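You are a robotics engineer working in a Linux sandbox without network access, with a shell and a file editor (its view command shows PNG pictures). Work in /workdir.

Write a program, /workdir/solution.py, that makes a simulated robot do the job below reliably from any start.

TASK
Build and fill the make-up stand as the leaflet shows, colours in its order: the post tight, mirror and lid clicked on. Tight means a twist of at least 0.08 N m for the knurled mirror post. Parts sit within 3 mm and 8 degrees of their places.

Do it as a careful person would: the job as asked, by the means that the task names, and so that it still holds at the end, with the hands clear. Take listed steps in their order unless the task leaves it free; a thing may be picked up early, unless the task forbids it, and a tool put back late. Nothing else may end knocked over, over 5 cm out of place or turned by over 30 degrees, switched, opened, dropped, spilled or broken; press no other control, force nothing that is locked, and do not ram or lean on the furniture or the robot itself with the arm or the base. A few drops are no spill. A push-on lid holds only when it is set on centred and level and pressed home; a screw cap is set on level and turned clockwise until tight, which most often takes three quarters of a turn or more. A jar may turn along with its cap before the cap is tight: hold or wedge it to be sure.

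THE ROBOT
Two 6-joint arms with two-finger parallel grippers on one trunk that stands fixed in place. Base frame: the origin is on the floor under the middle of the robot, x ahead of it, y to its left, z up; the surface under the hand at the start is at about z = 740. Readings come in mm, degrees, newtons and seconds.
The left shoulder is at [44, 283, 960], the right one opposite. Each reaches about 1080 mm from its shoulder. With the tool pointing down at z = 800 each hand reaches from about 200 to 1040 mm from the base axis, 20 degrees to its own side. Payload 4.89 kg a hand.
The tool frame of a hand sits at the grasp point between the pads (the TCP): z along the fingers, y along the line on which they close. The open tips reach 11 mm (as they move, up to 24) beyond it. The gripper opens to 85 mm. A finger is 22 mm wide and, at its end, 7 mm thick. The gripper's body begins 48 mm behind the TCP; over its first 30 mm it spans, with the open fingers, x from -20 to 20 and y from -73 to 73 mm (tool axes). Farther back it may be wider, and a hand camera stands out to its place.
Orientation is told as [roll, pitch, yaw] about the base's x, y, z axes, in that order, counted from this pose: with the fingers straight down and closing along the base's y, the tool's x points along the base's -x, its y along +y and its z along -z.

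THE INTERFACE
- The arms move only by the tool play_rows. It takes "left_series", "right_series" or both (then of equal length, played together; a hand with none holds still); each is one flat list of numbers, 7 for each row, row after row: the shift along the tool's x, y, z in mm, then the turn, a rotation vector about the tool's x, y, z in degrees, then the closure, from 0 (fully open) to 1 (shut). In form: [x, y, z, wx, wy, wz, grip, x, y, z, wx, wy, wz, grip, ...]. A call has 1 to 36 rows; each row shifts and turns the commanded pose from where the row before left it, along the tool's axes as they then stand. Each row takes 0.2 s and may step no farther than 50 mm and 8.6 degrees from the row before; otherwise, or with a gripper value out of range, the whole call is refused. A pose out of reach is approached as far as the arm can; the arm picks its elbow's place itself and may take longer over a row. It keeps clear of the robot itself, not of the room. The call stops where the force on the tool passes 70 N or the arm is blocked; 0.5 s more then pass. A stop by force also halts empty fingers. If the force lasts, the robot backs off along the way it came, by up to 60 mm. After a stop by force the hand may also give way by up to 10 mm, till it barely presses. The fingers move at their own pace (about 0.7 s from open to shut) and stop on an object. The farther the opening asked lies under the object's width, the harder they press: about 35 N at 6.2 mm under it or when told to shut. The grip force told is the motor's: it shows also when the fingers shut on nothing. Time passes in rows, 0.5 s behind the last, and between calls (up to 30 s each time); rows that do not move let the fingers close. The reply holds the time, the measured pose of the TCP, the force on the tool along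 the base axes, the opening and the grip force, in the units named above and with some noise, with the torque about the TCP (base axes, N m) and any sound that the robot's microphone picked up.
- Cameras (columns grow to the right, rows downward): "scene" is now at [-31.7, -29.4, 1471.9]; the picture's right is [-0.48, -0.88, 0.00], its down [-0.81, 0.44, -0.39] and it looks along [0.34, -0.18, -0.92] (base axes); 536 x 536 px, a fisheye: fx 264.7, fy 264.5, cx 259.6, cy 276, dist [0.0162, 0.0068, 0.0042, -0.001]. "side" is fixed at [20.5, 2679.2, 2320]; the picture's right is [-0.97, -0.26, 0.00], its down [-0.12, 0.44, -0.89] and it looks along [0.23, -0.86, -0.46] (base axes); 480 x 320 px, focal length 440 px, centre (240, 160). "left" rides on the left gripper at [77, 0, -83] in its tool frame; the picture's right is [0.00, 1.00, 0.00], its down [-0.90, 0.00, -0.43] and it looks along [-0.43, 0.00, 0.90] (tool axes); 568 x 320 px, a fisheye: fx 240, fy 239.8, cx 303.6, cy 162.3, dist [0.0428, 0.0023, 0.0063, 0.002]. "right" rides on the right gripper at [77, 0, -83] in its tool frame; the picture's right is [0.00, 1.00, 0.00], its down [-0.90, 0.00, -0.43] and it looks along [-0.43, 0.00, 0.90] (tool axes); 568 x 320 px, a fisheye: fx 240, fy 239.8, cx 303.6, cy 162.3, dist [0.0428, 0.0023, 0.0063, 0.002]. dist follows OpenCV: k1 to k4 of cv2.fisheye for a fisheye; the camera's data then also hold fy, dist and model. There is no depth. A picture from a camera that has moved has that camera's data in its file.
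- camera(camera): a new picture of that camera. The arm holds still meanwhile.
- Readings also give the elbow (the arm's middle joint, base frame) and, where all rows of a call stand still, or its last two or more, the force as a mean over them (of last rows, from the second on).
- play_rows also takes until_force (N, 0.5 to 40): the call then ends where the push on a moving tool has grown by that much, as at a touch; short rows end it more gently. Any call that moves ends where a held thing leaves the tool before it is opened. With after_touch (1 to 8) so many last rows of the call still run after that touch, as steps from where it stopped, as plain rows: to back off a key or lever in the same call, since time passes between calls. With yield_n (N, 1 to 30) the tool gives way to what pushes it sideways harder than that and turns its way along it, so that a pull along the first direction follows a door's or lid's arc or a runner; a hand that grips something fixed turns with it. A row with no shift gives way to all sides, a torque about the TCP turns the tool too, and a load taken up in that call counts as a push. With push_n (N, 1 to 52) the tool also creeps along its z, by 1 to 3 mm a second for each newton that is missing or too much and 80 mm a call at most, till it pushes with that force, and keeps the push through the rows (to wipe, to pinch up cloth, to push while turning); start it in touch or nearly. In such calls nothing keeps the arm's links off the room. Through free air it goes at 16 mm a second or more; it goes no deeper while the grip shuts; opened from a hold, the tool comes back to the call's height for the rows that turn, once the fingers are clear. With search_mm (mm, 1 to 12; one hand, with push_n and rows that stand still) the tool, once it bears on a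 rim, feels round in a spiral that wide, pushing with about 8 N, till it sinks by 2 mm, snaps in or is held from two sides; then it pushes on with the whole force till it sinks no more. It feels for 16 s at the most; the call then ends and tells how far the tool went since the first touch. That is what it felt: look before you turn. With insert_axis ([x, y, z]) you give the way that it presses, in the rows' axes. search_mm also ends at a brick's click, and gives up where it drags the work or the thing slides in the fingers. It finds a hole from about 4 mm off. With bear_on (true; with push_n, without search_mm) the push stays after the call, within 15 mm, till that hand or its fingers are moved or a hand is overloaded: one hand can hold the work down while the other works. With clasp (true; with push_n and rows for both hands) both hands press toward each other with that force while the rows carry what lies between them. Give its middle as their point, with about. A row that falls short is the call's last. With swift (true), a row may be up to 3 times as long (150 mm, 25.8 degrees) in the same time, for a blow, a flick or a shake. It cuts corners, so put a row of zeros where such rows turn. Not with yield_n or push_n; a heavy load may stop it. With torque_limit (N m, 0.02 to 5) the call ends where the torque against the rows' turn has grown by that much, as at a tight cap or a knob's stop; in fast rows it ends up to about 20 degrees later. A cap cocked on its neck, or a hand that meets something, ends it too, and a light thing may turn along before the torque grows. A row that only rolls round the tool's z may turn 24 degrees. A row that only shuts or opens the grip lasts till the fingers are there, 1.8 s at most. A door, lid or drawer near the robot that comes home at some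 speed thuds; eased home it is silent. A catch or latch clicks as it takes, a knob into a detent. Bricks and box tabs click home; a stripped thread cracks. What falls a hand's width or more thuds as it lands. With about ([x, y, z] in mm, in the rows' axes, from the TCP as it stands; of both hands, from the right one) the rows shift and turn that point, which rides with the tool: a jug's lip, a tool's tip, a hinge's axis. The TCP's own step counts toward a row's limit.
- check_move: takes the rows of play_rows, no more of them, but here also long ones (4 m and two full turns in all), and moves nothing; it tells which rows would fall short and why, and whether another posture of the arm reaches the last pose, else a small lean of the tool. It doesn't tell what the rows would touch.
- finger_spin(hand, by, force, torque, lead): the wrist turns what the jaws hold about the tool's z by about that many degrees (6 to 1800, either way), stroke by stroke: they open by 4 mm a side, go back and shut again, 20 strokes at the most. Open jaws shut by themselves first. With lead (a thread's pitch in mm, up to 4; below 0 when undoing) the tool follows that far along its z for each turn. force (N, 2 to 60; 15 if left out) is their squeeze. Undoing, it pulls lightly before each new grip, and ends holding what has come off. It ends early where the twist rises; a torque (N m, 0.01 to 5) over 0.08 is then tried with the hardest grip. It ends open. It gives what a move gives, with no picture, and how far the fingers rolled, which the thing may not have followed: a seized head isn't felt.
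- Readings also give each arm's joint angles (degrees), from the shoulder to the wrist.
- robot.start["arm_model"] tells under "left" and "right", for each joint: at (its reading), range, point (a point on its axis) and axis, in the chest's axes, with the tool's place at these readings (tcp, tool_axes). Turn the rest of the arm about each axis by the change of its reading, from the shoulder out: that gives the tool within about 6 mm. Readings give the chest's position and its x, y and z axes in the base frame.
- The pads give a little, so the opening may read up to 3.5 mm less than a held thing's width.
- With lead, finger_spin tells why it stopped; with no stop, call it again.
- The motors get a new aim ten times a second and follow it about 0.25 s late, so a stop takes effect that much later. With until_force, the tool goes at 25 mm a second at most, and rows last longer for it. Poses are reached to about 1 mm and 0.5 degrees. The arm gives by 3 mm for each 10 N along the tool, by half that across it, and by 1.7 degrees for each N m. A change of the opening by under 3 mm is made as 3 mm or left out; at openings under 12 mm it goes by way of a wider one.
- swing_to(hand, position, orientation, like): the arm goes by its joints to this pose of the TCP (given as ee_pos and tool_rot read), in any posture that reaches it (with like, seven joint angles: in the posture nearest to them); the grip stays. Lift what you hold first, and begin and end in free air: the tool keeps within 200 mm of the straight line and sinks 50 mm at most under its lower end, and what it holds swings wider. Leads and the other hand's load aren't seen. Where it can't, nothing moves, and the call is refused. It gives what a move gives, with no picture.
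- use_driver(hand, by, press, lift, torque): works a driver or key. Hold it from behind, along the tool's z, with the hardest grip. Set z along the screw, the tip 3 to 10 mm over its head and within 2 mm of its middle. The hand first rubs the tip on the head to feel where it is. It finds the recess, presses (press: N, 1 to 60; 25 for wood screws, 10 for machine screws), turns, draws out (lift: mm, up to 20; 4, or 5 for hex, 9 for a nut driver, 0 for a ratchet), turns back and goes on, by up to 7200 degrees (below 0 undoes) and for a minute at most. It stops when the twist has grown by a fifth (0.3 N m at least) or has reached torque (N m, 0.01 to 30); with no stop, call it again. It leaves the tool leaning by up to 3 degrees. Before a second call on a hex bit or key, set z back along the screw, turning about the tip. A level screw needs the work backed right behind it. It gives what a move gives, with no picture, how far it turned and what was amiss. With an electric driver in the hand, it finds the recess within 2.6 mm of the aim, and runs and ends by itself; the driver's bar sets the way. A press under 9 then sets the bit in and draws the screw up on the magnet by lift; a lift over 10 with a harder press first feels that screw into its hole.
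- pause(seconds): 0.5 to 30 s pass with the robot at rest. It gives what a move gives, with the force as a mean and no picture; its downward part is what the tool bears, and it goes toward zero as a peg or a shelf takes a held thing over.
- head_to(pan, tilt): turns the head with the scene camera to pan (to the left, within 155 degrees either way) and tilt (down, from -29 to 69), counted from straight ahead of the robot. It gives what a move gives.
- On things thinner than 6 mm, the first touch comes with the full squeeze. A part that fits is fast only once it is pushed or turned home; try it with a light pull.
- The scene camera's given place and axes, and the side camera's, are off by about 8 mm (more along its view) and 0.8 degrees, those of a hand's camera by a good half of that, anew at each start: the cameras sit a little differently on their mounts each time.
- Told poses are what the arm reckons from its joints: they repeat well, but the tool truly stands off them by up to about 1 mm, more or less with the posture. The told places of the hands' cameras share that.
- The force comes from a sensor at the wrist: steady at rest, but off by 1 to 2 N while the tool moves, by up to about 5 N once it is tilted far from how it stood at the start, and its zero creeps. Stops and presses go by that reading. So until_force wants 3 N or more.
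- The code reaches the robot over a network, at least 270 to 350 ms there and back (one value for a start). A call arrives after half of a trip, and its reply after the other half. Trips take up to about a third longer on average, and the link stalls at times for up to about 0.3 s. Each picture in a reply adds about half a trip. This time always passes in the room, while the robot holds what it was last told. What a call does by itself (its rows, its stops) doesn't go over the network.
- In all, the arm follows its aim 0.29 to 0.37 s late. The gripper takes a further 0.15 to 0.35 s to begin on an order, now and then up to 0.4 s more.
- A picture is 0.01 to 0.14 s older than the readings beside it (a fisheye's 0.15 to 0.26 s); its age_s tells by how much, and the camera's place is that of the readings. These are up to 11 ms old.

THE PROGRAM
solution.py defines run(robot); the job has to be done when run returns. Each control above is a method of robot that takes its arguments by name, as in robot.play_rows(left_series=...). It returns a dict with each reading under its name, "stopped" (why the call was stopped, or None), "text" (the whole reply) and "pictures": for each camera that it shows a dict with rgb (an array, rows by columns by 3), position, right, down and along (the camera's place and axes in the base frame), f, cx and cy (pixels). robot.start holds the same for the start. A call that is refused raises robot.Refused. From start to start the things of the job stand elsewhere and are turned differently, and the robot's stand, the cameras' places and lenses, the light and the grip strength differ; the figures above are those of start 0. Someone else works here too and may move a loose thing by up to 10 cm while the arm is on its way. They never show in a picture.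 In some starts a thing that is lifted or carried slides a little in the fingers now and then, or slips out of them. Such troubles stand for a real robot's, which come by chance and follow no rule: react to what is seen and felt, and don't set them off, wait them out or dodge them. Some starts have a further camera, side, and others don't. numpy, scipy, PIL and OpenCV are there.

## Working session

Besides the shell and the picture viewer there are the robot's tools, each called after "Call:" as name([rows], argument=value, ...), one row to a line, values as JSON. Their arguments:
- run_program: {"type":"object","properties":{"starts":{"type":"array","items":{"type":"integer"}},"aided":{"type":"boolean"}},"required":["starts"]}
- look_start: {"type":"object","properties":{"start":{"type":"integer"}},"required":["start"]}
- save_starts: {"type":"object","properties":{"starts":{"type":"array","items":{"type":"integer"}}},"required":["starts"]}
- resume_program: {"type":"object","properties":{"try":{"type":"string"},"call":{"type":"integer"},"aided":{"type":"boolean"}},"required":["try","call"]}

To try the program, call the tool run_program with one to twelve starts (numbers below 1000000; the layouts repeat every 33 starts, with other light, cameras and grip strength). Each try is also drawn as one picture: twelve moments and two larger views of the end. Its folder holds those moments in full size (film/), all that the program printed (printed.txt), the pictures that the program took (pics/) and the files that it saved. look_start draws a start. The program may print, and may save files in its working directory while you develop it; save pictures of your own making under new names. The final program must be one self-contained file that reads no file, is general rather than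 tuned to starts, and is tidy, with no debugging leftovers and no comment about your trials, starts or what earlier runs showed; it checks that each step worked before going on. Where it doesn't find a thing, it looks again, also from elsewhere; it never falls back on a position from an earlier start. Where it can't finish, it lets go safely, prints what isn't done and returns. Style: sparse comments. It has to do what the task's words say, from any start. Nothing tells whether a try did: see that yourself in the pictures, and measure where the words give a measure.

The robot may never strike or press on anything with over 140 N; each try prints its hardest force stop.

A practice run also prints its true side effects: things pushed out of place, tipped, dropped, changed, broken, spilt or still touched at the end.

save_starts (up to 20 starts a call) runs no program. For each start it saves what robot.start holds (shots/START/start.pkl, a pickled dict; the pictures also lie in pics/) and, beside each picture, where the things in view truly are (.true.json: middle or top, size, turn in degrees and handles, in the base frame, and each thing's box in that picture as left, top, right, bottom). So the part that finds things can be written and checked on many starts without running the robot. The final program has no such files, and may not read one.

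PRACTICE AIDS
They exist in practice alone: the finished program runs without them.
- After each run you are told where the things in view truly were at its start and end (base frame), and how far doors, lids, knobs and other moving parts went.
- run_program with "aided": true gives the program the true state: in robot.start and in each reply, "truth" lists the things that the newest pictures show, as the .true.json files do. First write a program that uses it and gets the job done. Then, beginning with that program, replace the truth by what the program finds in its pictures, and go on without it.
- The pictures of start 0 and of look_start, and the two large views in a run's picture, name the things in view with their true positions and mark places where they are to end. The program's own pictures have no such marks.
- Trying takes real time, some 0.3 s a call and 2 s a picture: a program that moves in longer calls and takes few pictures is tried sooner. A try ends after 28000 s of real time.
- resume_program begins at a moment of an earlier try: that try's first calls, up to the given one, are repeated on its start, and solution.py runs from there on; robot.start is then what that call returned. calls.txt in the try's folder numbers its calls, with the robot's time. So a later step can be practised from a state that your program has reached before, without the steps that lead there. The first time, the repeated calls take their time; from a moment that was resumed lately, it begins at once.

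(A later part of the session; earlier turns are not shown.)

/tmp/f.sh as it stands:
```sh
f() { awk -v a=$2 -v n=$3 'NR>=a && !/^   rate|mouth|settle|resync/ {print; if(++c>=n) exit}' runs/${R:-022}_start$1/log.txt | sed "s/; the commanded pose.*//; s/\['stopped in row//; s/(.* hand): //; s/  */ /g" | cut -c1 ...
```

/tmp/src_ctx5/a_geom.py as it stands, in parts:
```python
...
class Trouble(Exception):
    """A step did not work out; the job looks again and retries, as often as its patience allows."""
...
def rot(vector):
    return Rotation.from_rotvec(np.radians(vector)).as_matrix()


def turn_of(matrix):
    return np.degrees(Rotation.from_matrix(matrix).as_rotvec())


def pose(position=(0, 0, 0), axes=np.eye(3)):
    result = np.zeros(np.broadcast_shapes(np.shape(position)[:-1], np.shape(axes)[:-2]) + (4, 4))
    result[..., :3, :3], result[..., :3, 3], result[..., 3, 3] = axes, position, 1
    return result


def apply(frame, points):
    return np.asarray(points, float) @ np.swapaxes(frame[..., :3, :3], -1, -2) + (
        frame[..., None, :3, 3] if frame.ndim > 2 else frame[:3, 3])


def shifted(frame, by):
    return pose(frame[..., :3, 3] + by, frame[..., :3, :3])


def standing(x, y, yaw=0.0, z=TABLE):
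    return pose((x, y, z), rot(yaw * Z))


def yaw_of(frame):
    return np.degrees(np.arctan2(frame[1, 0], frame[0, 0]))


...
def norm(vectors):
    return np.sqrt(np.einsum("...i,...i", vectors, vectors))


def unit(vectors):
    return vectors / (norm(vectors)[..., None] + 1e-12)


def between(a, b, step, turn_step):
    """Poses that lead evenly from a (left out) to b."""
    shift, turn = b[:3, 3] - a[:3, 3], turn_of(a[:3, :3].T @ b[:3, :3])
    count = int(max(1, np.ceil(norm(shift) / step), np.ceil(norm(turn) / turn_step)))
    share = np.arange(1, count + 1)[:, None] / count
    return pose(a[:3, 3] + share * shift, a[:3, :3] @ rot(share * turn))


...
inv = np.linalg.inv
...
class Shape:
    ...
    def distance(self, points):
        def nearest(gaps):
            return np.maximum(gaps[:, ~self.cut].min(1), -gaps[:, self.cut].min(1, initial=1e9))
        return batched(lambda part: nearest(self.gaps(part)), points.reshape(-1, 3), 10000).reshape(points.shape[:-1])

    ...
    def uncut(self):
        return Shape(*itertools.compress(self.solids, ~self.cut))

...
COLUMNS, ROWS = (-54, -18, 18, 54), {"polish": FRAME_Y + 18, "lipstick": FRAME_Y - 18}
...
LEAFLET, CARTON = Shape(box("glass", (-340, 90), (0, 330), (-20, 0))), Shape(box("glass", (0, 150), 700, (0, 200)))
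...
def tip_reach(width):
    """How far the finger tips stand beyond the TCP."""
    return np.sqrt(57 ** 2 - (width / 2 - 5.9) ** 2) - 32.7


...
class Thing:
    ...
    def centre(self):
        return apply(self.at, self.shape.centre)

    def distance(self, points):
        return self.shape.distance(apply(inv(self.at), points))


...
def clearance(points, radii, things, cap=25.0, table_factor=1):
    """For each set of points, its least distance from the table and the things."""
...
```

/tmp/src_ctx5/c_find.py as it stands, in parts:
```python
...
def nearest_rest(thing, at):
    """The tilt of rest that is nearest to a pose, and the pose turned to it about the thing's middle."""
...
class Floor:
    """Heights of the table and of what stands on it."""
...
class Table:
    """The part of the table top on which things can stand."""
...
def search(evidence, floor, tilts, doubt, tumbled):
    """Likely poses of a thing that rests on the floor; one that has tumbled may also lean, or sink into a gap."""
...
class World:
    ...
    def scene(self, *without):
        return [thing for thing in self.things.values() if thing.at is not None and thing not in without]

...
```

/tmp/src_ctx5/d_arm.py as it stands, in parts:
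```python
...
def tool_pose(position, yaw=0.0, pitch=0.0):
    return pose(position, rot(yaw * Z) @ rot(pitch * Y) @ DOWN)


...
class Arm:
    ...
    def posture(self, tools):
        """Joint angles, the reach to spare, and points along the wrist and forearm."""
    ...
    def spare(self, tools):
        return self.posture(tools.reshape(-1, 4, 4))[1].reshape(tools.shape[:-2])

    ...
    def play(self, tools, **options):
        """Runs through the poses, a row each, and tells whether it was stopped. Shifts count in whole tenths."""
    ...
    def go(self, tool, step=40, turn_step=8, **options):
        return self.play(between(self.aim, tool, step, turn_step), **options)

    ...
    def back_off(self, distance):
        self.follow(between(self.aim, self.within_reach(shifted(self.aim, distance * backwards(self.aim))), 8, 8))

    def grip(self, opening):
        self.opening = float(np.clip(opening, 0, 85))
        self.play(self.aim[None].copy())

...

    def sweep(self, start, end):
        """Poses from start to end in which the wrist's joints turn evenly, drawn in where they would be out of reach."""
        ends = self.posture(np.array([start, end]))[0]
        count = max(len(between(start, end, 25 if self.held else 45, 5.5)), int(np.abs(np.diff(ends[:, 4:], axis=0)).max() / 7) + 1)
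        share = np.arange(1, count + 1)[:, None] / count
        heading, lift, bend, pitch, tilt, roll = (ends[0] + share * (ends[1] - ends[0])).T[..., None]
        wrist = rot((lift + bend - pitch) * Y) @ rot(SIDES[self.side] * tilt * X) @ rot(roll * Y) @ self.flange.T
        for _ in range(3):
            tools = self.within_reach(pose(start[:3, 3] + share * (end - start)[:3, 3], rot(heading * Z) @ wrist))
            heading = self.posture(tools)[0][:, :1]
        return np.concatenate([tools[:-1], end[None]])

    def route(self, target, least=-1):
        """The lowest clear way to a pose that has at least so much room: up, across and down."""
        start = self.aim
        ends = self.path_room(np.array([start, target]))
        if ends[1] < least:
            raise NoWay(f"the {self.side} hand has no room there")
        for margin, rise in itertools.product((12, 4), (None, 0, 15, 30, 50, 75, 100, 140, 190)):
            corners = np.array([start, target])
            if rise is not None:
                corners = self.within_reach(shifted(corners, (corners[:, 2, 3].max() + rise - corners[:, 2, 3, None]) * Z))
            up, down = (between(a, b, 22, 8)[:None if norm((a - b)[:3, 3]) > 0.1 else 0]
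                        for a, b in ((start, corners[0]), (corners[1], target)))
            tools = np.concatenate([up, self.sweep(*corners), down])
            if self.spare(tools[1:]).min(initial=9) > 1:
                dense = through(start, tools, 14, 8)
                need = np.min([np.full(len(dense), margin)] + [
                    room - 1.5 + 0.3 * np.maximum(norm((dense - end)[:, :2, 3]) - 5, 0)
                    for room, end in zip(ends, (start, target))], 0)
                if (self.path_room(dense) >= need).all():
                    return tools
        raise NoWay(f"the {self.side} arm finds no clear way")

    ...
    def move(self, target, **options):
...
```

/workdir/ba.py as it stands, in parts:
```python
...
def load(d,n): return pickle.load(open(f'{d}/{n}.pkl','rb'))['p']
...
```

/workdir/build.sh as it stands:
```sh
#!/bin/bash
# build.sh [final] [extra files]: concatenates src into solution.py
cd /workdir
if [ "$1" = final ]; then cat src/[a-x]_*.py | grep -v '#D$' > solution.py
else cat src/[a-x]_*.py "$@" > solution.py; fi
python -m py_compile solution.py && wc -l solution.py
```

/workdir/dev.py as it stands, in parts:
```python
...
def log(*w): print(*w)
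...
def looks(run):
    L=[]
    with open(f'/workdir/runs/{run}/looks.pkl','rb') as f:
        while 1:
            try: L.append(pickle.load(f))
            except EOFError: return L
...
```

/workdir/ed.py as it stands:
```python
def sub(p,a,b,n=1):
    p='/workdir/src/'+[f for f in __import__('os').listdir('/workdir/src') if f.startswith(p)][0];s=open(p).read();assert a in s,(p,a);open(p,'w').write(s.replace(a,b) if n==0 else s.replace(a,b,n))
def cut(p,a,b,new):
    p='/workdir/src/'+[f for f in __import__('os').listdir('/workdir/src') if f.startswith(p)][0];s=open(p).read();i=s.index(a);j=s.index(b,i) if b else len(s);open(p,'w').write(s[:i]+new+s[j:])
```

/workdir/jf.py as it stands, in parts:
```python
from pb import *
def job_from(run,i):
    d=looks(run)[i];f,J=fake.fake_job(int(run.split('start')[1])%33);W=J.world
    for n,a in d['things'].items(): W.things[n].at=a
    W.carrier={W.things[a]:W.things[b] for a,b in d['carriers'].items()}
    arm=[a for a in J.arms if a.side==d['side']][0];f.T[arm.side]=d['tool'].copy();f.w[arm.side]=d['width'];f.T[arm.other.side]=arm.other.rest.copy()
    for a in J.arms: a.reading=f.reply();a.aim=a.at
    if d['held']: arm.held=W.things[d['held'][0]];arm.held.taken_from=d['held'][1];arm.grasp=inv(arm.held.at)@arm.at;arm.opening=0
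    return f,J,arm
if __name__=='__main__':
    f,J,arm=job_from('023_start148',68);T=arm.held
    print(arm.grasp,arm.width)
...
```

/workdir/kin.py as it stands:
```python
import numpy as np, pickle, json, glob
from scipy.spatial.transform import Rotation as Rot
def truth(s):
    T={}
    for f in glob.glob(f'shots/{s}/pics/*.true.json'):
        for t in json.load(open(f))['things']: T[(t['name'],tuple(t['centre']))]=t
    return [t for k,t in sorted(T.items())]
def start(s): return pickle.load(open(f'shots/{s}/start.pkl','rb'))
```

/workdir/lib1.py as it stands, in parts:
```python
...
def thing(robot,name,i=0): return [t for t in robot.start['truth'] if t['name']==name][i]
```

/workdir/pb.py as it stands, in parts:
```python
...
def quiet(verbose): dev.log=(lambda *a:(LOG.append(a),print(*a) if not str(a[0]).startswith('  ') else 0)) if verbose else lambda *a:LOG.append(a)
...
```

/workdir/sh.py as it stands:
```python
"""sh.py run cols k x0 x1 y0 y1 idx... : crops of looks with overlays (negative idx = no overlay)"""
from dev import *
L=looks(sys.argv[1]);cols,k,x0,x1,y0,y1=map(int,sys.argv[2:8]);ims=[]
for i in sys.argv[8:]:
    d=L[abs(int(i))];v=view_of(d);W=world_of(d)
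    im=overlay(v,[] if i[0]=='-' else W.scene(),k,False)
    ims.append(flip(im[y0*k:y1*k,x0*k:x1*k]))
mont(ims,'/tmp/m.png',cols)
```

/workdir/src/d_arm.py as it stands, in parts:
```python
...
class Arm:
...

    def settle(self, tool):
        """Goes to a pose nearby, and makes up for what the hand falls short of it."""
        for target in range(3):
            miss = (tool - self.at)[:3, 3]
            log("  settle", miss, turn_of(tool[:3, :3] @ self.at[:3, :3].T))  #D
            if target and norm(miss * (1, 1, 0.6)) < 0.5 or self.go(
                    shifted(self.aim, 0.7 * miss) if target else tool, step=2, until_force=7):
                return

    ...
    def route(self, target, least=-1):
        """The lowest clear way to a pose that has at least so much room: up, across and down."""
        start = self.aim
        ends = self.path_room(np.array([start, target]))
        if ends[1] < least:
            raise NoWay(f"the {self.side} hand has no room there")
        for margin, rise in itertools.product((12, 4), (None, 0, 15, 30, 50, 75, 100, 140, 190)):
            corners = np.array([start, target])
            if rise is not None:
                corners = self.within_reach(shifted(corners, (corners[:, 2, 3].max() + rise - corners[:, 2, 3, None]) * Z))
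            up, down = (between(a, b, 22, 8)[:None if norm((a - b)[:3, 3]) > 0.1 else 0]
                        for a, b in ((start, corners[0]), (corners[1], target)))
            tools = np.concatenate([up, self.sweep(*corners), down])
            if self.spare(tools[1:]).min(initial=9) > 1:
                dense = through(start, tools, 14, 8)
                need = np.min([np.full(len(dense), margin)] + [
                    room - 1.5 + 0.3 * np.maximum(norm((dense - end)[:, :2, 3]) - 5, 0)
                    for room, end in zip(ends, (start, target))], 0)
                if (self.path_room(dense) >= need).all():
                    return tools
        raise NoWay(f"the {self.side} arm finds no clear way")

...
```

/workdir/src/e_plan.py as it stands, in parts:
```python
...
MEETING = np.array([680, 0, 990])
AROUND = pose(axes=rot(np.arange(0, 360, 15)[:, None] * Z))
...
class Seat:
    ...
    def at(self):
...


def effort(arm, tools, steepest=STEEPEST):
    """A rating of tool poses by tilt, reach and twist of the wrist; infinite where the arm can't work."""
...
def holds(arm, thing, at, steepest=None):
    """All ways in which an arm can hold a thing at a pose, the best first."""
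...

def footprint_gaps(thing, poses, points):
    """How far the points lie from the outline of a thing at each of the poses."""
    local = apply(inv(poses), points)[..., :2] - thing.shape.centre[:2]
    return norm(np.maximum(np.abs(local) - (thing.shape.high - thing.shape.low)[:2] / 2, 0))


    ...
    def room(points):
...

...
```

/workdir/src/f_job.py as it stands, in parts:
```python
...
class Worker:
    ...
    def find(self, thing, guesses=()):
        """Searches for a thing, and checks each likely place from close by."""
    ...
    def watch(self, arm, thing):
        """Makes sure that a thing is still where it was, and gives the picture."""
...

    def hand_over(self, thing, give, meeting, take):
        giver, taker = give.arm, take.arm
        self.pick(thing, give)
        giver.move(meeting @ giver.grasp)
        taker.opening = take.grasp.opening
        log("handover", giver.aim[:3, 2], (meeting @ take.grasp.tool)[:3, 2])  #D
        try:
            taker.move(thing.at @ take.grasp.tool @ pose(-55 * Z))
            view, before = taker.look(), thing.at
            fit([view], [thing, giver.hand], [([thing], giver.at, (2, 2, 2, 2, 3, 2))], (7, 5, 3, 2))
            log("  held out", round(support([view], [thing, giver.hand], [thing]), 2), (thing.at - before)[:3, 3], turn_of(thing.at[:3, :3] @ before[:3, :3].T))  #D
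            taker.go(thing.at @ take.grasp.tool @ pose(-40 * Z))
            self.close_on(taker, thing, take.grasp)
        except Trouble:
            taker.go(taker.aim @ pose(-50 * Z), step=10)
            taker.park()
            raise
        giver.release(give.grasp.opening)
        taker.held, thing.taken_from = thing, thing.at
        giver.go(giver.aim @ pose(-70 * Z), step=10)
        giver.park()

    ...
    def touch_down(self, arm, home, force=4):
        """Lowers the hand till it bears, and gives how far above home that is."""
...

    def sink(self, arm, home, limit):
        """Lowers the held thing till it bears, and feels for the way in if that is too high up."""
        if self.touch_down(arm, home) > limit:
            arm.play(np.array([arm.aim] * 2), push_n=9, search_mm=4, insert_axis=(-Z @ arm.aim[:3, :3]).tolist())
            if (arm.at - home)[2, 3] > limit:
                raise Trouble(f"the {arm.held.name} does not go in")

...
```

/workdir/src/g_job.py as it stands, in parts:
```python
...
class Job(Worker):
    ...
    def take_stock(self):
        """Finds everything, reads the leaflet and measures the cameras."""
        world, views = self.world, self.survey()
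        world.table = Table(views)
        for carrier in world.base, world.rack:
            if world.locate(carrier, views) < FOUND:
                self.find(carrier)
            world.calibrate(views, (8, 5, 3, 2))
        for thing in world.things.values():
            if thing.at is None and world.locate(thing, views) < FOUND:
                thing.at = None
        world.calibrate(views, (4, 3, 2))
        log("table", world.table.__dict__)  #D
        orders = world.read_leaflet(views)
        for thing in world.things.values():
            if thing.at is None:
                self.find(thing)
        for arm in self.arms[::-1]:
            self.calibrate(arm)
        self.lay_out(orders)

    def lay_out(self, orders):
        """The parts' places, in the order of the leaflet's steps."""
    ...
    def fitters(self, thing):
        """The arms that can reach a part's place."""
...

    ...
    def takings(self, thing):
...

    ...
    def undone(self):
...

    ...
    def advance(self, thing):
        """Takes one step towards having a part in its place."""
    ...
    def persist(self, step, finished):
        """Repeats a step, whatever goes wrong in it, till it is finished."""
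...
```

```bash
cd /workdir; export OMP_NUM_THREADS=1; cp src/d_arm.py /tmp/d_old.py; python - <<'E'
from ed import *
sub('d_','''    def sweep(self, start, end):''','''    def sweep(self, start, end, bulge):''')
sub('d_','''        ends = self.posture(np.array([start, end]))[0]
        count = max(len(between(start, end, 25 if self.held else 45, 5.5)), int(np.abs(np.diff(ends[:, 4:], axis=0)).max() / 7) + 1)
        share = np.arange(1, count + 1)[:, None] / count
''','''        ends, shift = self.posture(np.array([start, end]))[0], (end - start)[:3, 3]
        count = 1 + int(max(np.hypot(norm(shift), 3 * bulge) / (25 if self.held else 45),
                            norm(turn_of(start[:3, :3].T @ end[:3, :3])) / 5.5, np.abs(ends[1] - ends[0])[4:].max() / 7))
        share = np.arange(1, count + 1)[:, None] / count
        places = start[:3, 3] + share * shift + bulge * np.sin(np.pi * share) * unit(np.cross(shift, Z))
''')
sub('d_','pose(start[:3, 3] + share * (end - start)[:3, 3], rot(heading * Z) @ wrist)','pose(places, rot(heading * Z) @ wrist)')
sub('d_','''has at least so much room: up, across and down."""''','''has at least so much room: up, across and down. Loads go round what is tall."""''')
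sub('d_','''        for margin, rise in itertools.product((12, 4), (None, 0, 15, 30, 50, 75, 100, 140, 190)):
            corners = np.array([start, target])
            if rise is not None:
''','''        ways = itertools.product((-15, 0, 15, 30, 50, 75, 100, 140, 190), (0, 60, -60, 120, -120) if self.held else (0,))
        for margin, (rise, bulge) in itertools.product((12, 4), sorted(ways, key=lambda way: way[0] + abs(way[1]) / 3)):
            corners = np.array([start, target])
            if rise >= 0:
''')
sub('d_','self.sweep(*corners)','self.sweep(*corners, bulge)')
E
time python ch.py 0-16 2>&1 | tail -14 | cut -c1-250
```

```text
divider 64 mean 91.0 q [ 80.  80. 108. 126.] max [ 83. 118. 143.] rows 22.0
post 33 mean 53.0 q [43. 49. 61. 72.] max [64. 70. 78.] rows 21.0
mirror 16 mean 117.0 q [115. 117. 118. 119.] max [128. 128. 128.] rows 18.0
cup 17 mean 63.0 q [57. 57. 67. 70.] max [59. 74. 74.] rows 16.0
pot 17 mean 69.0 q [ 56.  67.  69. 102.] max [ 74.  74. 119.] rows 18.0
lid 18 mean 93.0 q [ 98. 101. 102. 102.] max [108. 108. 108.] rows 19.0
polish 65 mean 94.0 q [ 79.  80. 106. 116.] max [ 83. 118. 133.] rows 22.0
lipstick 64 mean 85.0 q [ 77.  79. 104. 107.] max [ 83. 118. 118.] rows 19.0
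route cpu 9.1 picks 294 Counter()
real	2m45.270s
user	5m14.135s
sys	0m5.158s
```

```bash
cd /workdir; python - <<'E'
from ed import *
sub('d_','''            if self.spare(tools[1:]).min(initial=9) > 1:''','''            if self.spare(tools[1:]).min(initial=9) > 1 and (not bulge or self.world.table.margin(tools[:, :3, 3]).min() > 40):''')
E
ls runs/023_start132; head -3 runs/023_start132/calls.txt | cut -c1-200; grep -n "leaflet\|^table" runs/023_start132/log.txt; . /tmp/f.sh; R=023; f 132 319 22; f 145 111 16; f 145 1287 24;  python sh.py 023_start132 2 2 0 568 0 320 58 59
```

```text
calls.txt
film
film.png
log.txt
looks.pkl
pics
printed.txt
solution.py
1 2.3 s play_rows
2 4.0 s play_rows
3 5.2 s play_rows
41:table {'front': 570.0, 'right': -695.0, 'left': 590.0}
42:leaflet 0.1829705582976972 [1068. -171.  743.] -92 0.9482162167311338
43:leaflet polish ('red', 'orange', 'pink', 'purple') [0.14 0.3 ]
44:leaflet lipstick ('red', 'orange', 'pink', 'purple') [0.1  0.31]
DROP mirror 22 28 853.9 [861. -19. 921.]
TROUBLE the mirror was dropped
 look 55 right 869.8 [864.3 -33. 929.1]
 look 56 right 875.7 [847. -25.5 929.8]
 look 57 right 881.6 [851.8 -7. 929.3]
locate mirror 0.79 (array([890., -77., 760.]), 101)
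 look 58 right 899.4 [893.3 -90.3 864.9]
 look 59 right 905.3 [876.6 -82.2 864.5]
 look 60 right 911.2 [882.6 -63.2 864.9]
locate mirror 0.89 (array([890., -76., 760.]), 101)
 look 61 right 929.0 [890.6 -92.1 928.9]
 look 62 right 935.0 [876.5 -81.6 929.6]
 look 63 right 941.0 [878.6 -65.8 929.4]
locate mirror 0.88 (array([890., -76., 760.]), 101)
 look 64 right 957.6 [893.5 -90.1 864.6]
 look 65 right 963.5 [876.5 -81.9 864.7]
 look 66 right 969.6 [882.8 -63.3 865.1]
locate mirror 0.88 (array([890., -76., 760.]), 101)
TROUBLE the mirror can't be taken
 look 67 right 989.1 [890.1 -91.9 928.9]
 look 68 right 995.1 [876.4 -81.8 929.6]
 look 69 right 1001.0 [878.1 -65.5 929.4]

DROP long divider 10 25 276.2 [864. 100. 909.]
TROUBLE the long divider was dropped
 look 21 left 282.1 [856.7 87.7 929.5]
 look 22 left 288.1 [850. 106.4 929.8]
 look 23 left 294.2 [866.7 115.1 929.7]
 notch [0.84 0.69]
locate long divider 1.28 (array([974., 143., 742.]), 90)
 look 24 left 311.1 [928.3 142.8 850.6]
 look 25 left 317.1 [932.8 156.3 851. ]
 look 26 left 323.1 [936.4 169.7 850.6]
 notch [0.88 0.73]
locate long divider 1.35 (array([973., 144., 742.]), 90)
 look 27 left 339.7 [913.1 147.9 930.3]
 look 28 left 345.8 [916.2 160.6 929.5]
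 look 29 left 351.7 [920.9 174.2 929.4]
 notch [0.89 0.73]

DROP purple lipstick 34 38 3109.4 [ 790. -117. 844.]
TROUBLE the purple lipstick was dropped
 look 265 right 3115.9 [ 792.7 -132.1 930.3]
 look 266 right 3121.9 [ 776.1 -123.1 930. ]
 look 267 right 3127.9 [ 782. -105. 930.2]
locate purple lipstick 0.53 (array([776., -80., 774.]), 76)
 look 268 right 3145.4 [780.3 -95. 872.4]
 look 269 right 3151.4 [762.8 -87. 847.8]
 look 270 right 3157.5 [768. -68.7 847.4]
locate purple lipstick 0.53 (array([777., -80., 774.]), 73)
knocked pink lipstick -0.814346373256526
locate pink lipstick 0.77 (array([797., -37., 773.]), 74)
 look 271 right 3196.4 [802.1 -51.4 955.2]
 look 272 right 3202.4 [784.2 -44.2 930.1]
 look 273 right 3208.4 [788.3 -25.6 929.9]
locate pink lipstick 0.82 (array([797., -37., 774.]), 74)
 look 274 right 3224.7 [801.5 -51.7 967.2]
 look 275 right 3233.4 [783.6 -44.9 847.6]
 look 276 right 3239.4 [787.9 -25.5 897.4]
locate pink lipstick 0.81 (array([797., -37., 774.]), 74)
TROUBLE the pink lipstick can't be taken
 look 277 right 3286.7 [801.4 -51.6 955. ]
 look 278 right 3292.8 [783.6 -44.6 929.9]
 look 279 right 3298.8 [787.9 -25.6 929.8]
```

View /tmp/m.png

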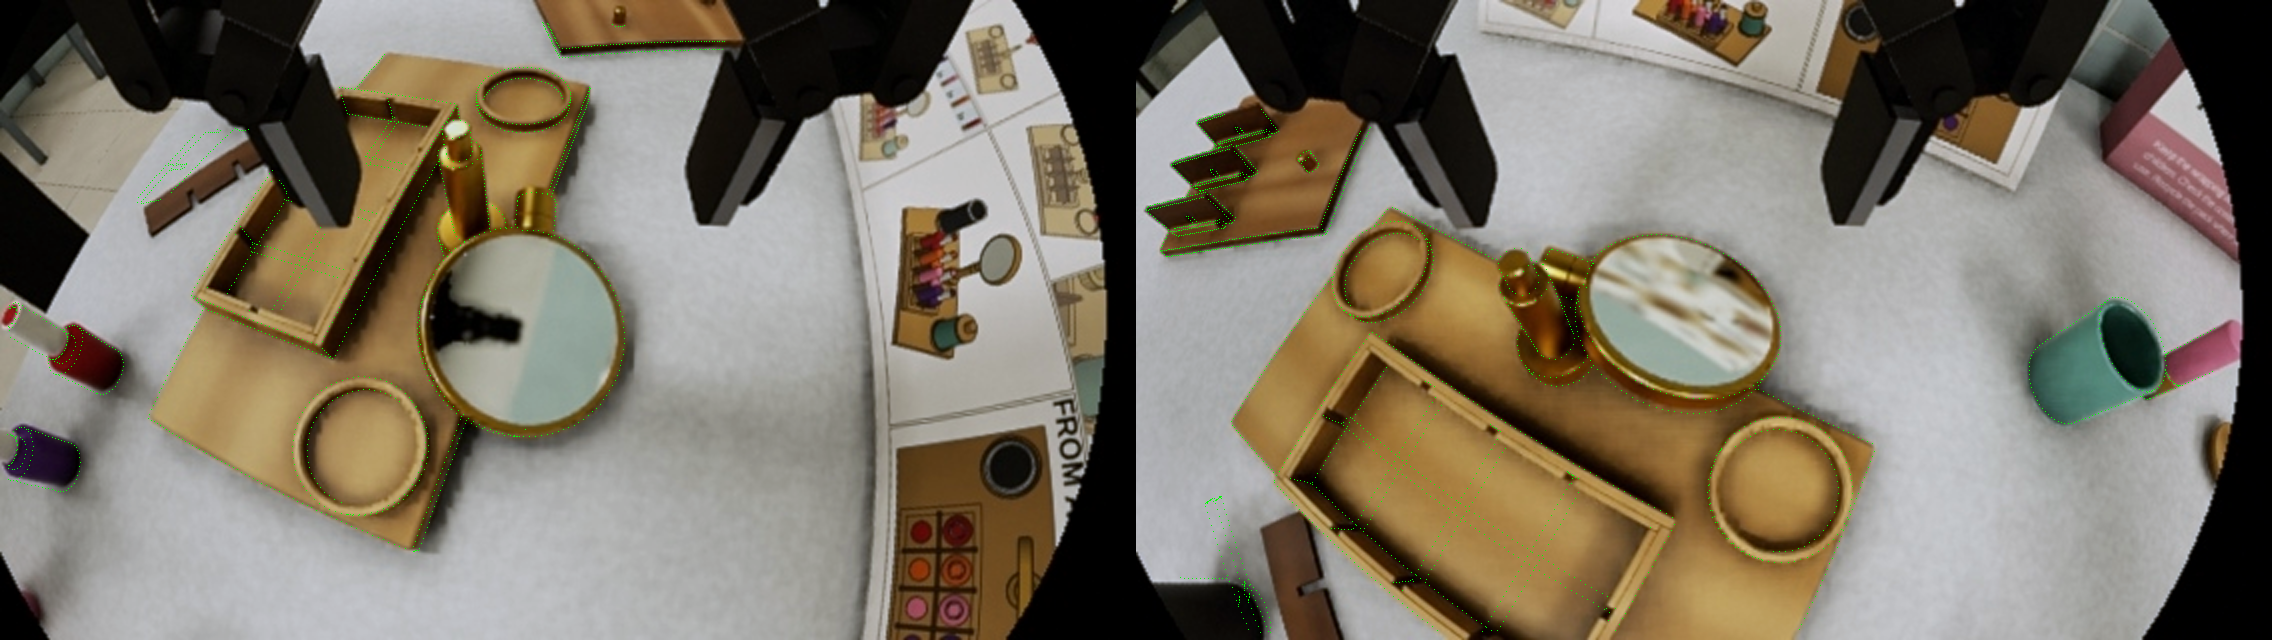

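```bash
cd /workdir; export OMP_NUM_THREADS=1; python - <<'E'
from ed import *
sub('e_','''def footprint_gaps(''','''def plan_drag(world, arms, thing):
    """With which arm and from which pose shut fingers can draw a thing to where it is easier to take, and the shift."""
    others, skin, best = world.scene(thing) + world.fixtures, thing.shape.uncut.skin(3)[0], (np.inf,)
    points, floor = apply(thing.at, skin), Floor(world.scene(thing))
    spot = (*thing.centre[:2], points[norm((points - thing.centre)[:, :2]) < 8, 2].max())
    tools = np.array([tool_pose(spot, yaw, pitch) @ pose((11 * np.sign(pitch), 0, -tip_reach(0)))
                      for yaw in range(0, 360, 30) for pitch in (0, -20, 20, -40, 40, 60)])
    for shift in (length * turn[:3, 0] for length in (35, 70) for turn in AROUND[::2]):
        way = np.linspace(0, 1, 8)[:, None] * shift
        if clearance(points + way[:, None] + 4 * Z, 0 * skin[:, 0], others).min() < 0 or world.table.margin(points + shift).min() < 20:
            continue
        after = floor.settle(skin, nearest_rest(thing, shifted(thing.at, shift))[1][None])[0]
        price = min([hold.cost for arm in arms for hold in holds(arm, thing, after)] + [40]) + norm(after[:3, 3] - MEETING) / 100
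        for arm in arms:
            drawn = shifted(tools[:, None], way[[0, 3, 5, 7]])
            costs = price + effort(arm, drawn).max(1) / 3 + np.where(arm.room(drawn, 0, others).min(1) > 2, 0, np.inf)
            if costs.min() < best[0]:
                best = costs.min(), arm, tools[costs.argmin()], shift
    return best[1:]


def footprint_gaps(''')
sub('f_','''    def hand_over(self''','''    def drag(self, thing, arm, tool, shift):
        log("drag", thing.name, arm.side, tool[:3, 3], tool[:3, 2], shift)  #D
        arm.grip(0)
        arm.move(shifted(tool, 35 * Z))
        self.watch(arm, thing)
        arm.go(shifted(tool, 10 * Z), step=5, until_force=6)
        self.touch_down(arm, tool)
        arm.bear_down(between(arm.aim, shifted(arm.aim, shift), 3, 8), push_n=5)
        thing.at = shifted(thing.at, shift)
        arm.back_off(40)

    def hand_over(self''')
sub('f_','''arm.play(np.array([arm.aim] * 2), push_n=9, search_mm=4, insert_axis=(-Z @ arm.aim[:3, :3]).tolist())''','''arm.bear_down(np.array([arm.aim] * 2), push_n=9, search_mm=4)''')
sub('d_','''    def settle(self, tool):''','''    def bear_down(self, tools, **options):
        self.play(tools, insert_axis=(-Z @ self.aim[:3, :3]).tolist(), **options)

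    def settle(self, tool):''')
sub('g_','''        self.find(thing)
        raise Trouble(f"the {thing.name} can't be taken")''','''        way = thing not in self.world.carrier and plan_drag(self.world, self.arms, thing)
        if way:
            self.drag(thing, *way)
        self.find(thing)
        raise Trouble(f"the {thing.name} can't be taken")''')
E
cat > mkres.py <<'E'
"""mkres.py run look : state for x_res.py; prints the call number"""
from dev import *
import re,os
run,i=sys.argv[1],int(sys.argv[2]);L=looks(run);d=L[i];log_=open(f'runs/{run}/log.txt').read()
t=float(re.search(rf'^  look {i} \w+ ([\d.]+)',log_,re.M)[1])
call=min((abs(float(l.split()[1])-t),int(l.split()[0])) for l in open(f'runs/{run}/calls.txt') if l[0].isdigit())[1]
lf=re.search(r'^leaflet [\d.]+ \[(.*)\] (-?\d+)',log_,re.M)
S=dict(things=d['things'],carriers=d['carriers'],mounts={e['side']:e['mount'] for e in L[:i+1]},table=eval(re.search(r'^table (.*)',log_,re.M)[1]),
  leaflet=pose(np.array(lf[1].split(),float),rot(float(lf[2])*Z)@rot(60*X)),orders={r:eval(re.search(rf'^leaflet {r} (\(.*\))',log_,re.M)[1]) for r in ROWS},
  skip=re.findall(r'^FAIL ([a-z ]+) [A-Z]',log_[:log_.index(f'  look {i} ')],re.M),parts=int(sys.argv[3]) if len(sys.argv)>3 else 1,tool=d['tool'],side=d['side'])
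os.makedirs('res',exist_ok=True);pickle.dump(S,open(f'res/{run}_{i}.pkl','wb'));print(run,'call',call,'t',t,'held',d['held'] and d['held'][0],S['skip'])
E
cat > x_res.py <<'E'


def run(robot):
    import glob, pickle
    job = Job(robot); world = job.world
    states = [pickle.load(open(f, "rb")) for f in glob.glob("/workdir/res/*.pkl")]
    S = min(states, key=lambda s: norm(s["tool"][:3, 3] - robot.start[s["side"] + "_ee_pos"]))
    for n, a in S["things"].items(): world.things[n].at = a
    world.carrier = {world.things[a]: world.things[b] for a, b in S["carriers"].items()}
    world.table = Table.__new__(Table); world.table.__dict__.update(S["table"])
    world.fixtures = [Thing("leaflet", LEAFLET, S["leaflet"]), Thing("carton", CARTON, standing(world.table.front + Table.DEPTH + 5, 0))]
    for arm in job.arms: arm.mount[:] = S["mounts"][arm.side]
    job.lay_out(S["orders"]); job.arranged = True
    for t in list(job.seats):
        if t.name in S["skip"] or "long divider" in S["skip"] and "short" in t.name or (t.name, True) in (("lid", "pot" in S["skip"]),): del job.seats[t]
        elif t.at is None: t.last_seen = S["tool"][:3, 3] * (1, 1, 0) + 760 * Z
    try:
        for part in job.undone()[:S["parts"]]:
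            job.persist(lambda: job.advance(job.undone()[0]), lambda: part not in job.undone())
            print("done", part.name)
    except Trouble as t:
        print("FAIL", t)
E
python mkres.py 023_start132 60; python mkres.py 023_start145 26; python mkres.py 023_start145 276 2
cat > /tmp/t.py <<'E'
from jf import *
for run,i,n in (('023_start132',61,'mirror'),('023_start145',27,'long divider'),('023_start145',277,'pink lipstick')):
    f,J,arm=job_from(run,i);W=J.world;L=looks(run);T=W.things[n]
    T.at=next(d['things'][n] for d in L[i:] if d['things'][n] is not None);t0=time.time();r=plan_drag(W,J.arms,T)
    print(n,T.centre,r and (r[0].side,r[1][:3,3],r[1][:3,2],r[2]),round(time.time()-t0))
E
python - < /tmp/t.py 2>&1 | tail | cut -c1-250;./build.sh x_res.py
```

```text
023_start132 call 298 t 911.2 held None ['long divider']
023_start145 call 105 t 323.1 held None []
023_start145 call 1163 t 3239.4 held None ['long divider', 'orange polish']
mirror [890.45 -76.18 759.93] ('right', array([892.29, -77.25, 795.06]), array([ 0.3 , -0.17, -0.94]), array([30.31, 17.5 ,  0.  ])) 7
long divider [973.11 143.69 742.  ] ('left', array([975.24, 143.69, 770.31]), array([ 0.34,  0.  , -0.94]), array([ -0., -35.,   0.])) 7
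pink lipstick [796.9  -36.66 773.95] () 1
2272 solution.py
```

Call:
resume_program(try="023_start132", call=298, aided=true)

```text
start 132: the program ran to its end; ended at 1412 s after 160 calls; force stops 0; side effects: none; picture: runs/024_start132/film.png
truly, at the start (base frame, mm): bamboo stand base middle [867.0, -53.0, 755.0], turned -141.0 degrees; long divider middle [971.0, 280.0, 763.0], turned -66.0 degrees; short divider middle [914.0, 298.0, 763.0], turned -66.0 degrees; short divider middle [873.0, 280.0, 763.0], turned -66.0 degrees; short divider middle [833.0, 262.0, 763.0], turned -66.0 degrees; black brush cup middle [658.0, 57.0, 783.0], turned 36.0 degrees; teal cotton pot middle [941.0, -292.0, 768.0], turned 58.0 degrees; red lipstick middle [705.0, -544.0, 776.0], turned -131.0 degrees; red nail polish middle [661.0, -153.0, 776.0], turned 49.0 degrees; orange lipstick middle [746.0, -319.0, 776.0], turned 25.0 degrees; orange nail polish middle [694.0, -375.0, 776.0], turned -120.0 degrees; pink lipstick middle [965.0, -365.0, 776.0], turned -14.0 degrees; pink nail polish middle [662.0, -302.0, 776.0], turned -86.0 degrees; purple lipstick middle [694.0, -471.0, 776.0], turned -140.0 degrees; purple nail polish middle [657.0, -213.0, 776.0], turned 22.0 degrees; knurled mirror post middle [732.0, 172.0, 751.0], turned 101.0 degrees
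truly, at the end (base frame, mm): bamboo stand base middle [809.0, -38.0, 755.0], turned -96.0 degrees; long divider middle [677.0, -1.0, 742.0], turned -131.0 degrees; short divider middle [913.0, 298.0, 763.0], turned -66.0 degrees; short divider middle [872.0, 279.0, 763.0], turned -66.0 degrees; short divider middle [833.0, 262.0, 763.0], turned -66.0 degrees; black brush cup middle [655.0, 58.0, 783.0], turned 35.0 degrees; teal cotton pot middle [941.0, -292.0, 768.0], turned 58.0 degrees; red lipstick middle [705.0, -544.0, 776.0], turned -131.0 degrees; red nail polish middle [661.0, -153.0, 776.0], turned 49.0 degrees; orange lipstick middle [746.0, -319.0, 776.0], turned 25.0 degrees; orange nail polish middle [694.0, -375.0, 776.0], turned -120.0 degrees; pink lipstick middle [965.0, -365.0, 776.0], turned -14.0 degrees; pink nail polish middle [662.0, -302.0, 776.0], turned -86.0 degrees; purple lipstick middle [694.0, -471.0, 776.0], turned -140.0 degrees; purple nail polish middle [657.0, -213.0, 776.0], turned 22.0 degrees; knurled mirror post middle [858.0, -43.0, 791.0], turned 144.0 degrees
FAIL the mirror can't be taken
```

Call:
resume_program(try="023_start145", call=105, aided=true)

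```text
start 145: the program ran to its end; ended at 1013 s after 232 calls; force stops 0; side effects: none; picture: runs/025_start145/film.png
truly, at the start (base frame, mm): bamboo stand base middle [889.0, -16.0, 755.0], turned -40.0 degrees; long divider middle [1000.0, 236.0, 763.0], turned -103.0 degrees; short divider middle [965.0, 285.0, 763.0], turned -103.0 degrees; short divider middle [921.0, 295.0, 763.0], turned -103.0 degrees; short divider middle [879.0, 304.0, 763.0], turned -103.0 degrees; black brush cup middle [677.0, 100.0, 783.0], turned -112.0 degrees; teal cotton pot middle [701.0, -230.0, 768.0], turned -175.0 degrees; red lipstick middle [627.0, -245.0, 776.0], turned 98.0 degrees; red nail polish middle [644.0, -162.0, 776.0], turned 41.0 degrees; orange lipstick middle [772.0, -210.0, 776.0], turned 133.0 degrees; orange nail polish middle [648.0, -381.0, 776.0], turned -131.0 degrees; pink lipstick middle [719.0, -300.0, 776.0], turned -5.0 degrees; pink nail polish middle [666.0, -304.0, 776.0], turned 129.0 degrees; purple lipstick middle [840.0, -233.0, 776.0], turned 167.0 degrees; purple nail polish middle [865.0, -455.0, 776.0], turned 29.0 degrees; knurled mirror post middle [709.0, 237.0, 751.0], turned -94.0 degrees
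truly, at the end (base frame, mm): bamboo stand base middle [816.0, -44.0, 755.0], turned -70.0 degrees; long divider middle [921.0, 44.0, 742.0], turned -105.0 degrees; short divider middle [920.0, 301.0, 763.0], turned -103.0 degrees; short divider middle [876.0, 311.0, 763.0], turned -103.0 degrees; short divider middle [834.0, 320.0, 763.0], turned -103.0 degrees; black brush cup middle [677.0, 100.0, 783.0], turned -112.0 degrees; teal cotton pot middle [701.0, -230.0, 768.0], turned -175.0 degrees; red lipstick middle [627.0, -245.0, 776.0], turned 98.0 degrees; red nail polish middle [644.0, -162.0, 776.0], turned 41.0 degrees; orange lipstick middle [772.0, -210.0, 776.0], turned 133.0 degrees; orange nail polish middle [648.0, -381.0, 776.0], turned -131.0 degrees; pink lipstick middle [719.0, -300.0, 776.0], turned -5.0 degrees; pink nail polish middle [666.0, -304.0, 776.0], turned 129.0 degrees; purple lipstick middle [840.0, -233.0, 776.0], turned 167.0 degrees; purple nail polish middle [865.0, -455.0, 776.0], turned 29.0 degrees; knurled mirror post middle [709.0, 237.0, 751.0], turned -94.0 degrees
FAIL the long divider can't be taken
```

```bash
cd /workdir; . /tmp/f.sh; R=024; f 132 1 300 | grep -v "look\|notch" | head -40; R=025; f 145 1 300 | grep -v "look\|notch" | head -60
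```

```text
drag mirror right [892.2 -77.57 794.9 ] [ 0.3 -0.17 -0.94] [30.31 17.5 0. ]
locate mirror 0.41 (array([871., -78., 752.]), 87)
 elsewhere 0.39 0.24 [-42.54 -9.45 -20.88]
 track mirror 0.39 [2.21 0.32 0. ]
 right 935.2 [892. -78. 795.4] [ 1.1 -1. 0.6] 0.0 []
 lowered [-0.21 -0.47 -0.45]
 right 938.5 [921.9 -60.7 785.9] [ 1.2 -1. -0.5] 0.0 []
locate mirror 0.86 (array([898., -77., 754.]), 95)
locate mirror 0.86 (array([898., -77., 755.]), 95)
TROUBLE the mirror can't be taken
locate mirror 0.88 (array([898., -77., 754.]), 95)
locate mirror 0.85 (array([898., -77., 755.]), 95)
TROUBLE the mirror can't be taken
locate mirror 0.88 (array([898., -77., 754.]), 95)
locate mirror 0.87 (array([898., -77., 755.]), 95)
TROUBLE the mirror can't be taken
locate mirror 0.88 (array([898., -77., 754.]), 95)
locate mirror 0.86 (array([898., -77., 755.]), 94)
TROUBLE the mirror can't be taken
locate mirror 0.88 (array([898., -77., 754.]), 95)
locate mirror 0.86 (array([898., -77., 755.]), 95)
TROUBLE the mirror can't be taken
locate mirror 0.89 (array([898., -77., 754.]), 95)
locate mirror 0.87 (array([897., -77., 755.]), 95)
TROUBLE the mirror can't be taken
locate mirror 0.88 (array([898., -77., 754.]), 95)
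locate mirror 0.86 (array([898., -77., 755.]), 95)
TROUBLE the mirror can't be taken
locate mirror 0.89 (array([898., -77., 755.]), 95)
locate mirror 0.85 (array([898., -77., 754.]), 95)
TROUBLE the mirror can't be taken

drag long divider left [975.72 143.45 770.31] [ 0.34 0. -0.94] [ -0. -35. 0.]
 track long divider 0.86 [-0.09 0.86 0. ]
 left 350.9 [976. 143. 770.2] [0.7 0.3 1.7] 0.0 []
 lowered [-0.22 -0.45 0.2 ]
 left 354.3 [976.4 109.5 770. ] [0.7 1.8 5.5] 0.0 []
locate long divider 1.34 (array([973., 110., 742.]), 90)
locate long divider 1.35 (array([973., 110., 742.]), 90)
TROUBLE the long divider can't be taken
drag long divider left [975.62 109.69 770.31] [ 0.34 0. -0.94] [-35. -60.62 0. ]
 track long divider 0.88 [0.04 0.64 0. ]
 left 437.1 [974.8 109.8 770.1] [0.5 0. 1.6] 0.0 []
 lowered [ 0.84 0.11 -0.08]
 left 443.0 [940.3 49.7 770. ] [1.5 2.2 5.3] 0.0 []
locate long divider 1.37 (array([938., 49., 742.]), 90)
locate long divider 1.36 (array([938., 49., 742.]), 90)
TROUBLE the long divider can't be taken
drag long divider left [940.28 48.92 770.31] [ 0.34 0. -0.94] [-17.5 30.31 0. ]
 track long divider 0.88 [0.34 0.4 0. ]
 left 526.7 [940.9 48.6 770.1] [-0.1 -0.1 2.2] 0.0 []
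 lowered [-0.51 -0.32 0.41]
 left 530.1 [923.3 78.3 770.3] [ 1. -1.8 5.5] 0.0 []
locate long divider 1.38 (array([920., 79., 742.]), 90)
locate long divider 1.35 (array([920., 79., 742.]), 90)
TROUBLE the long divider can't be taken
drag long divider left [922.6 79.28 770.31] [ 0.34 0. -0.94] [ 17.5 -30.31 0. ]
 track long divider 0.89 [0.05 0.24 0. ]
 left 610.8 [923.2 79.4 770.1] [1. 0. 1.] 0.0 []
 lowered [-0.49 0.12 0.4 ]
 left 614.3 [940.6 49.7 770.1] [0. 1.3 4.8] 0.0 []
locate long divider 1.35 (array([938., 49., 742.]), 90)
locate long divider 1.35 (array([938., 49., 742.]), 90)
TROUBLE the long divider can't be taken
drag long divider left [940.1 48.97 770.31] [ 0.34 0. -0.94] [-17.5 30.31 0. ]
 track long divider 0.88 [0.17 0.44 0. ]
 left 697.9 [939.9 48.7 770.2] [0.6 0.6 1.3] 0.0 []
 lowered [ 0.23 -0.27 0.03]
 left 701.3 [923. 78. 770.] [ 1.3 -1.5 5.4] 0.0 []
locate long divider 1.36 (array([921., 78., 742.]), 90)
locate long divider 1.36 (array([921., 79., 742.]), 90)
TROUBLE the long divider can't be taken
drag long divider left [922.9 78.62 770.31] [ 0.34 0. -0.94] [ 17.5 -30.31 0. ]
 track long divider 0.89 [0.04 0.26 0. ]
 left 781.6 [923.3 78.4 770. ] [0.5 0.2 1.4] 0.0 []
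 lowered [-0.27 -0.22 0.43]
 left 785.1 [941.3 49.2 770.1] [-0.1 1.6 5.3] 0.0 []
locate long divider 1.37 (array([938., 49., 742.]), 90)
locate long divider 1.36 (array([938., 49., 742.]), 90)
TROUBLE the long divider can't be taken
drag long divider left [940.62 48.87 770.31] [ 0.34 0. -0.94] [-17.5 30.31 0. ]
 track long divider 0.88 [0.34 0.55 0. ]
 left 867.6 [940.2 48.5 770.1] [0.6 0.1 1.5] 0.0 []
 lowered [ 0.47 -0.37 0.05]
 left 871.1 [923.5 78.8 770.1] [ 2. -0.9 5.7] 0.0 []
locate long divider 1.36 (array([921., 79., 742.]), 90)
locate long divider 1.34 (array([921., 79., 742.]), 90)
TROUBLE the long divider can't be taken
drag long divider left [923.57 79.38 770.31] [ 0.34 0. -0.94] [ -0. -35. 0.]
 track long divider 0.89 [0.03 0.58 0. ]
 left 951.0 [923.1 79.4 770. ] [0.6 0.6 1.7] 0.0 []
 lowered [0.55 0.02 0.13]
```

```bash
cd /workdir; export OMP_NUM_THREADS=1; cat > /tmp/t.py <<'E'
from jf import *
run='025_start145';L=looks(run);n='long divider'
for i in (14,21):
    f,J,arm=job_from(run,i);W=J.world;T=W.things[n];quiet(True)
    print(T.centre,yaw_of(T.at),[(h.arm.side,round(h.cost,1)) for h in J.takings(T)][:5],[a.side for a in J.fitters(T)], apply(inv(W.base.at),T.centre))
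run='024_start132';L=looks(run);n='mirror'
f,J,arm=job_from(run,7);W=J.world;T=W.things[n];print(T.centre,apply(inv(W.base.at),T.at[:3,3]),T.at[:3,:3])
others, skin = W.scene(T) + W.fixtures, T.shape.uncut.skin(3)[0];points=apply(T.at,skin)
for o in others: 
    c=o.distance(points).min()
    if c<30: print(o.name,c,o.distance(points+4*Z).min())
E
python - < /tmp/t.py 2>&1 | tail | cut -c1-250; python sh.py 024_start132 2 2 0 568 0 320 0 4 5 7
```

```text
[938.15  48.92 742.  ] 74.78335157792613 [] ['left', 'right'] [-46.24 146.03   2.  ]
[920.47  79.28 742.  ] 74.74026751506511 [] ['left', 'right'] [-80.88 139.88   2.  ]
Traceback (most recent call last):
  File "<stdin>", line 7, in <module>
  File "<string>", line 316, in centre
  File "<string>", line 67, in apply
TypeError: 'NoneType' object is not subscriptable
```

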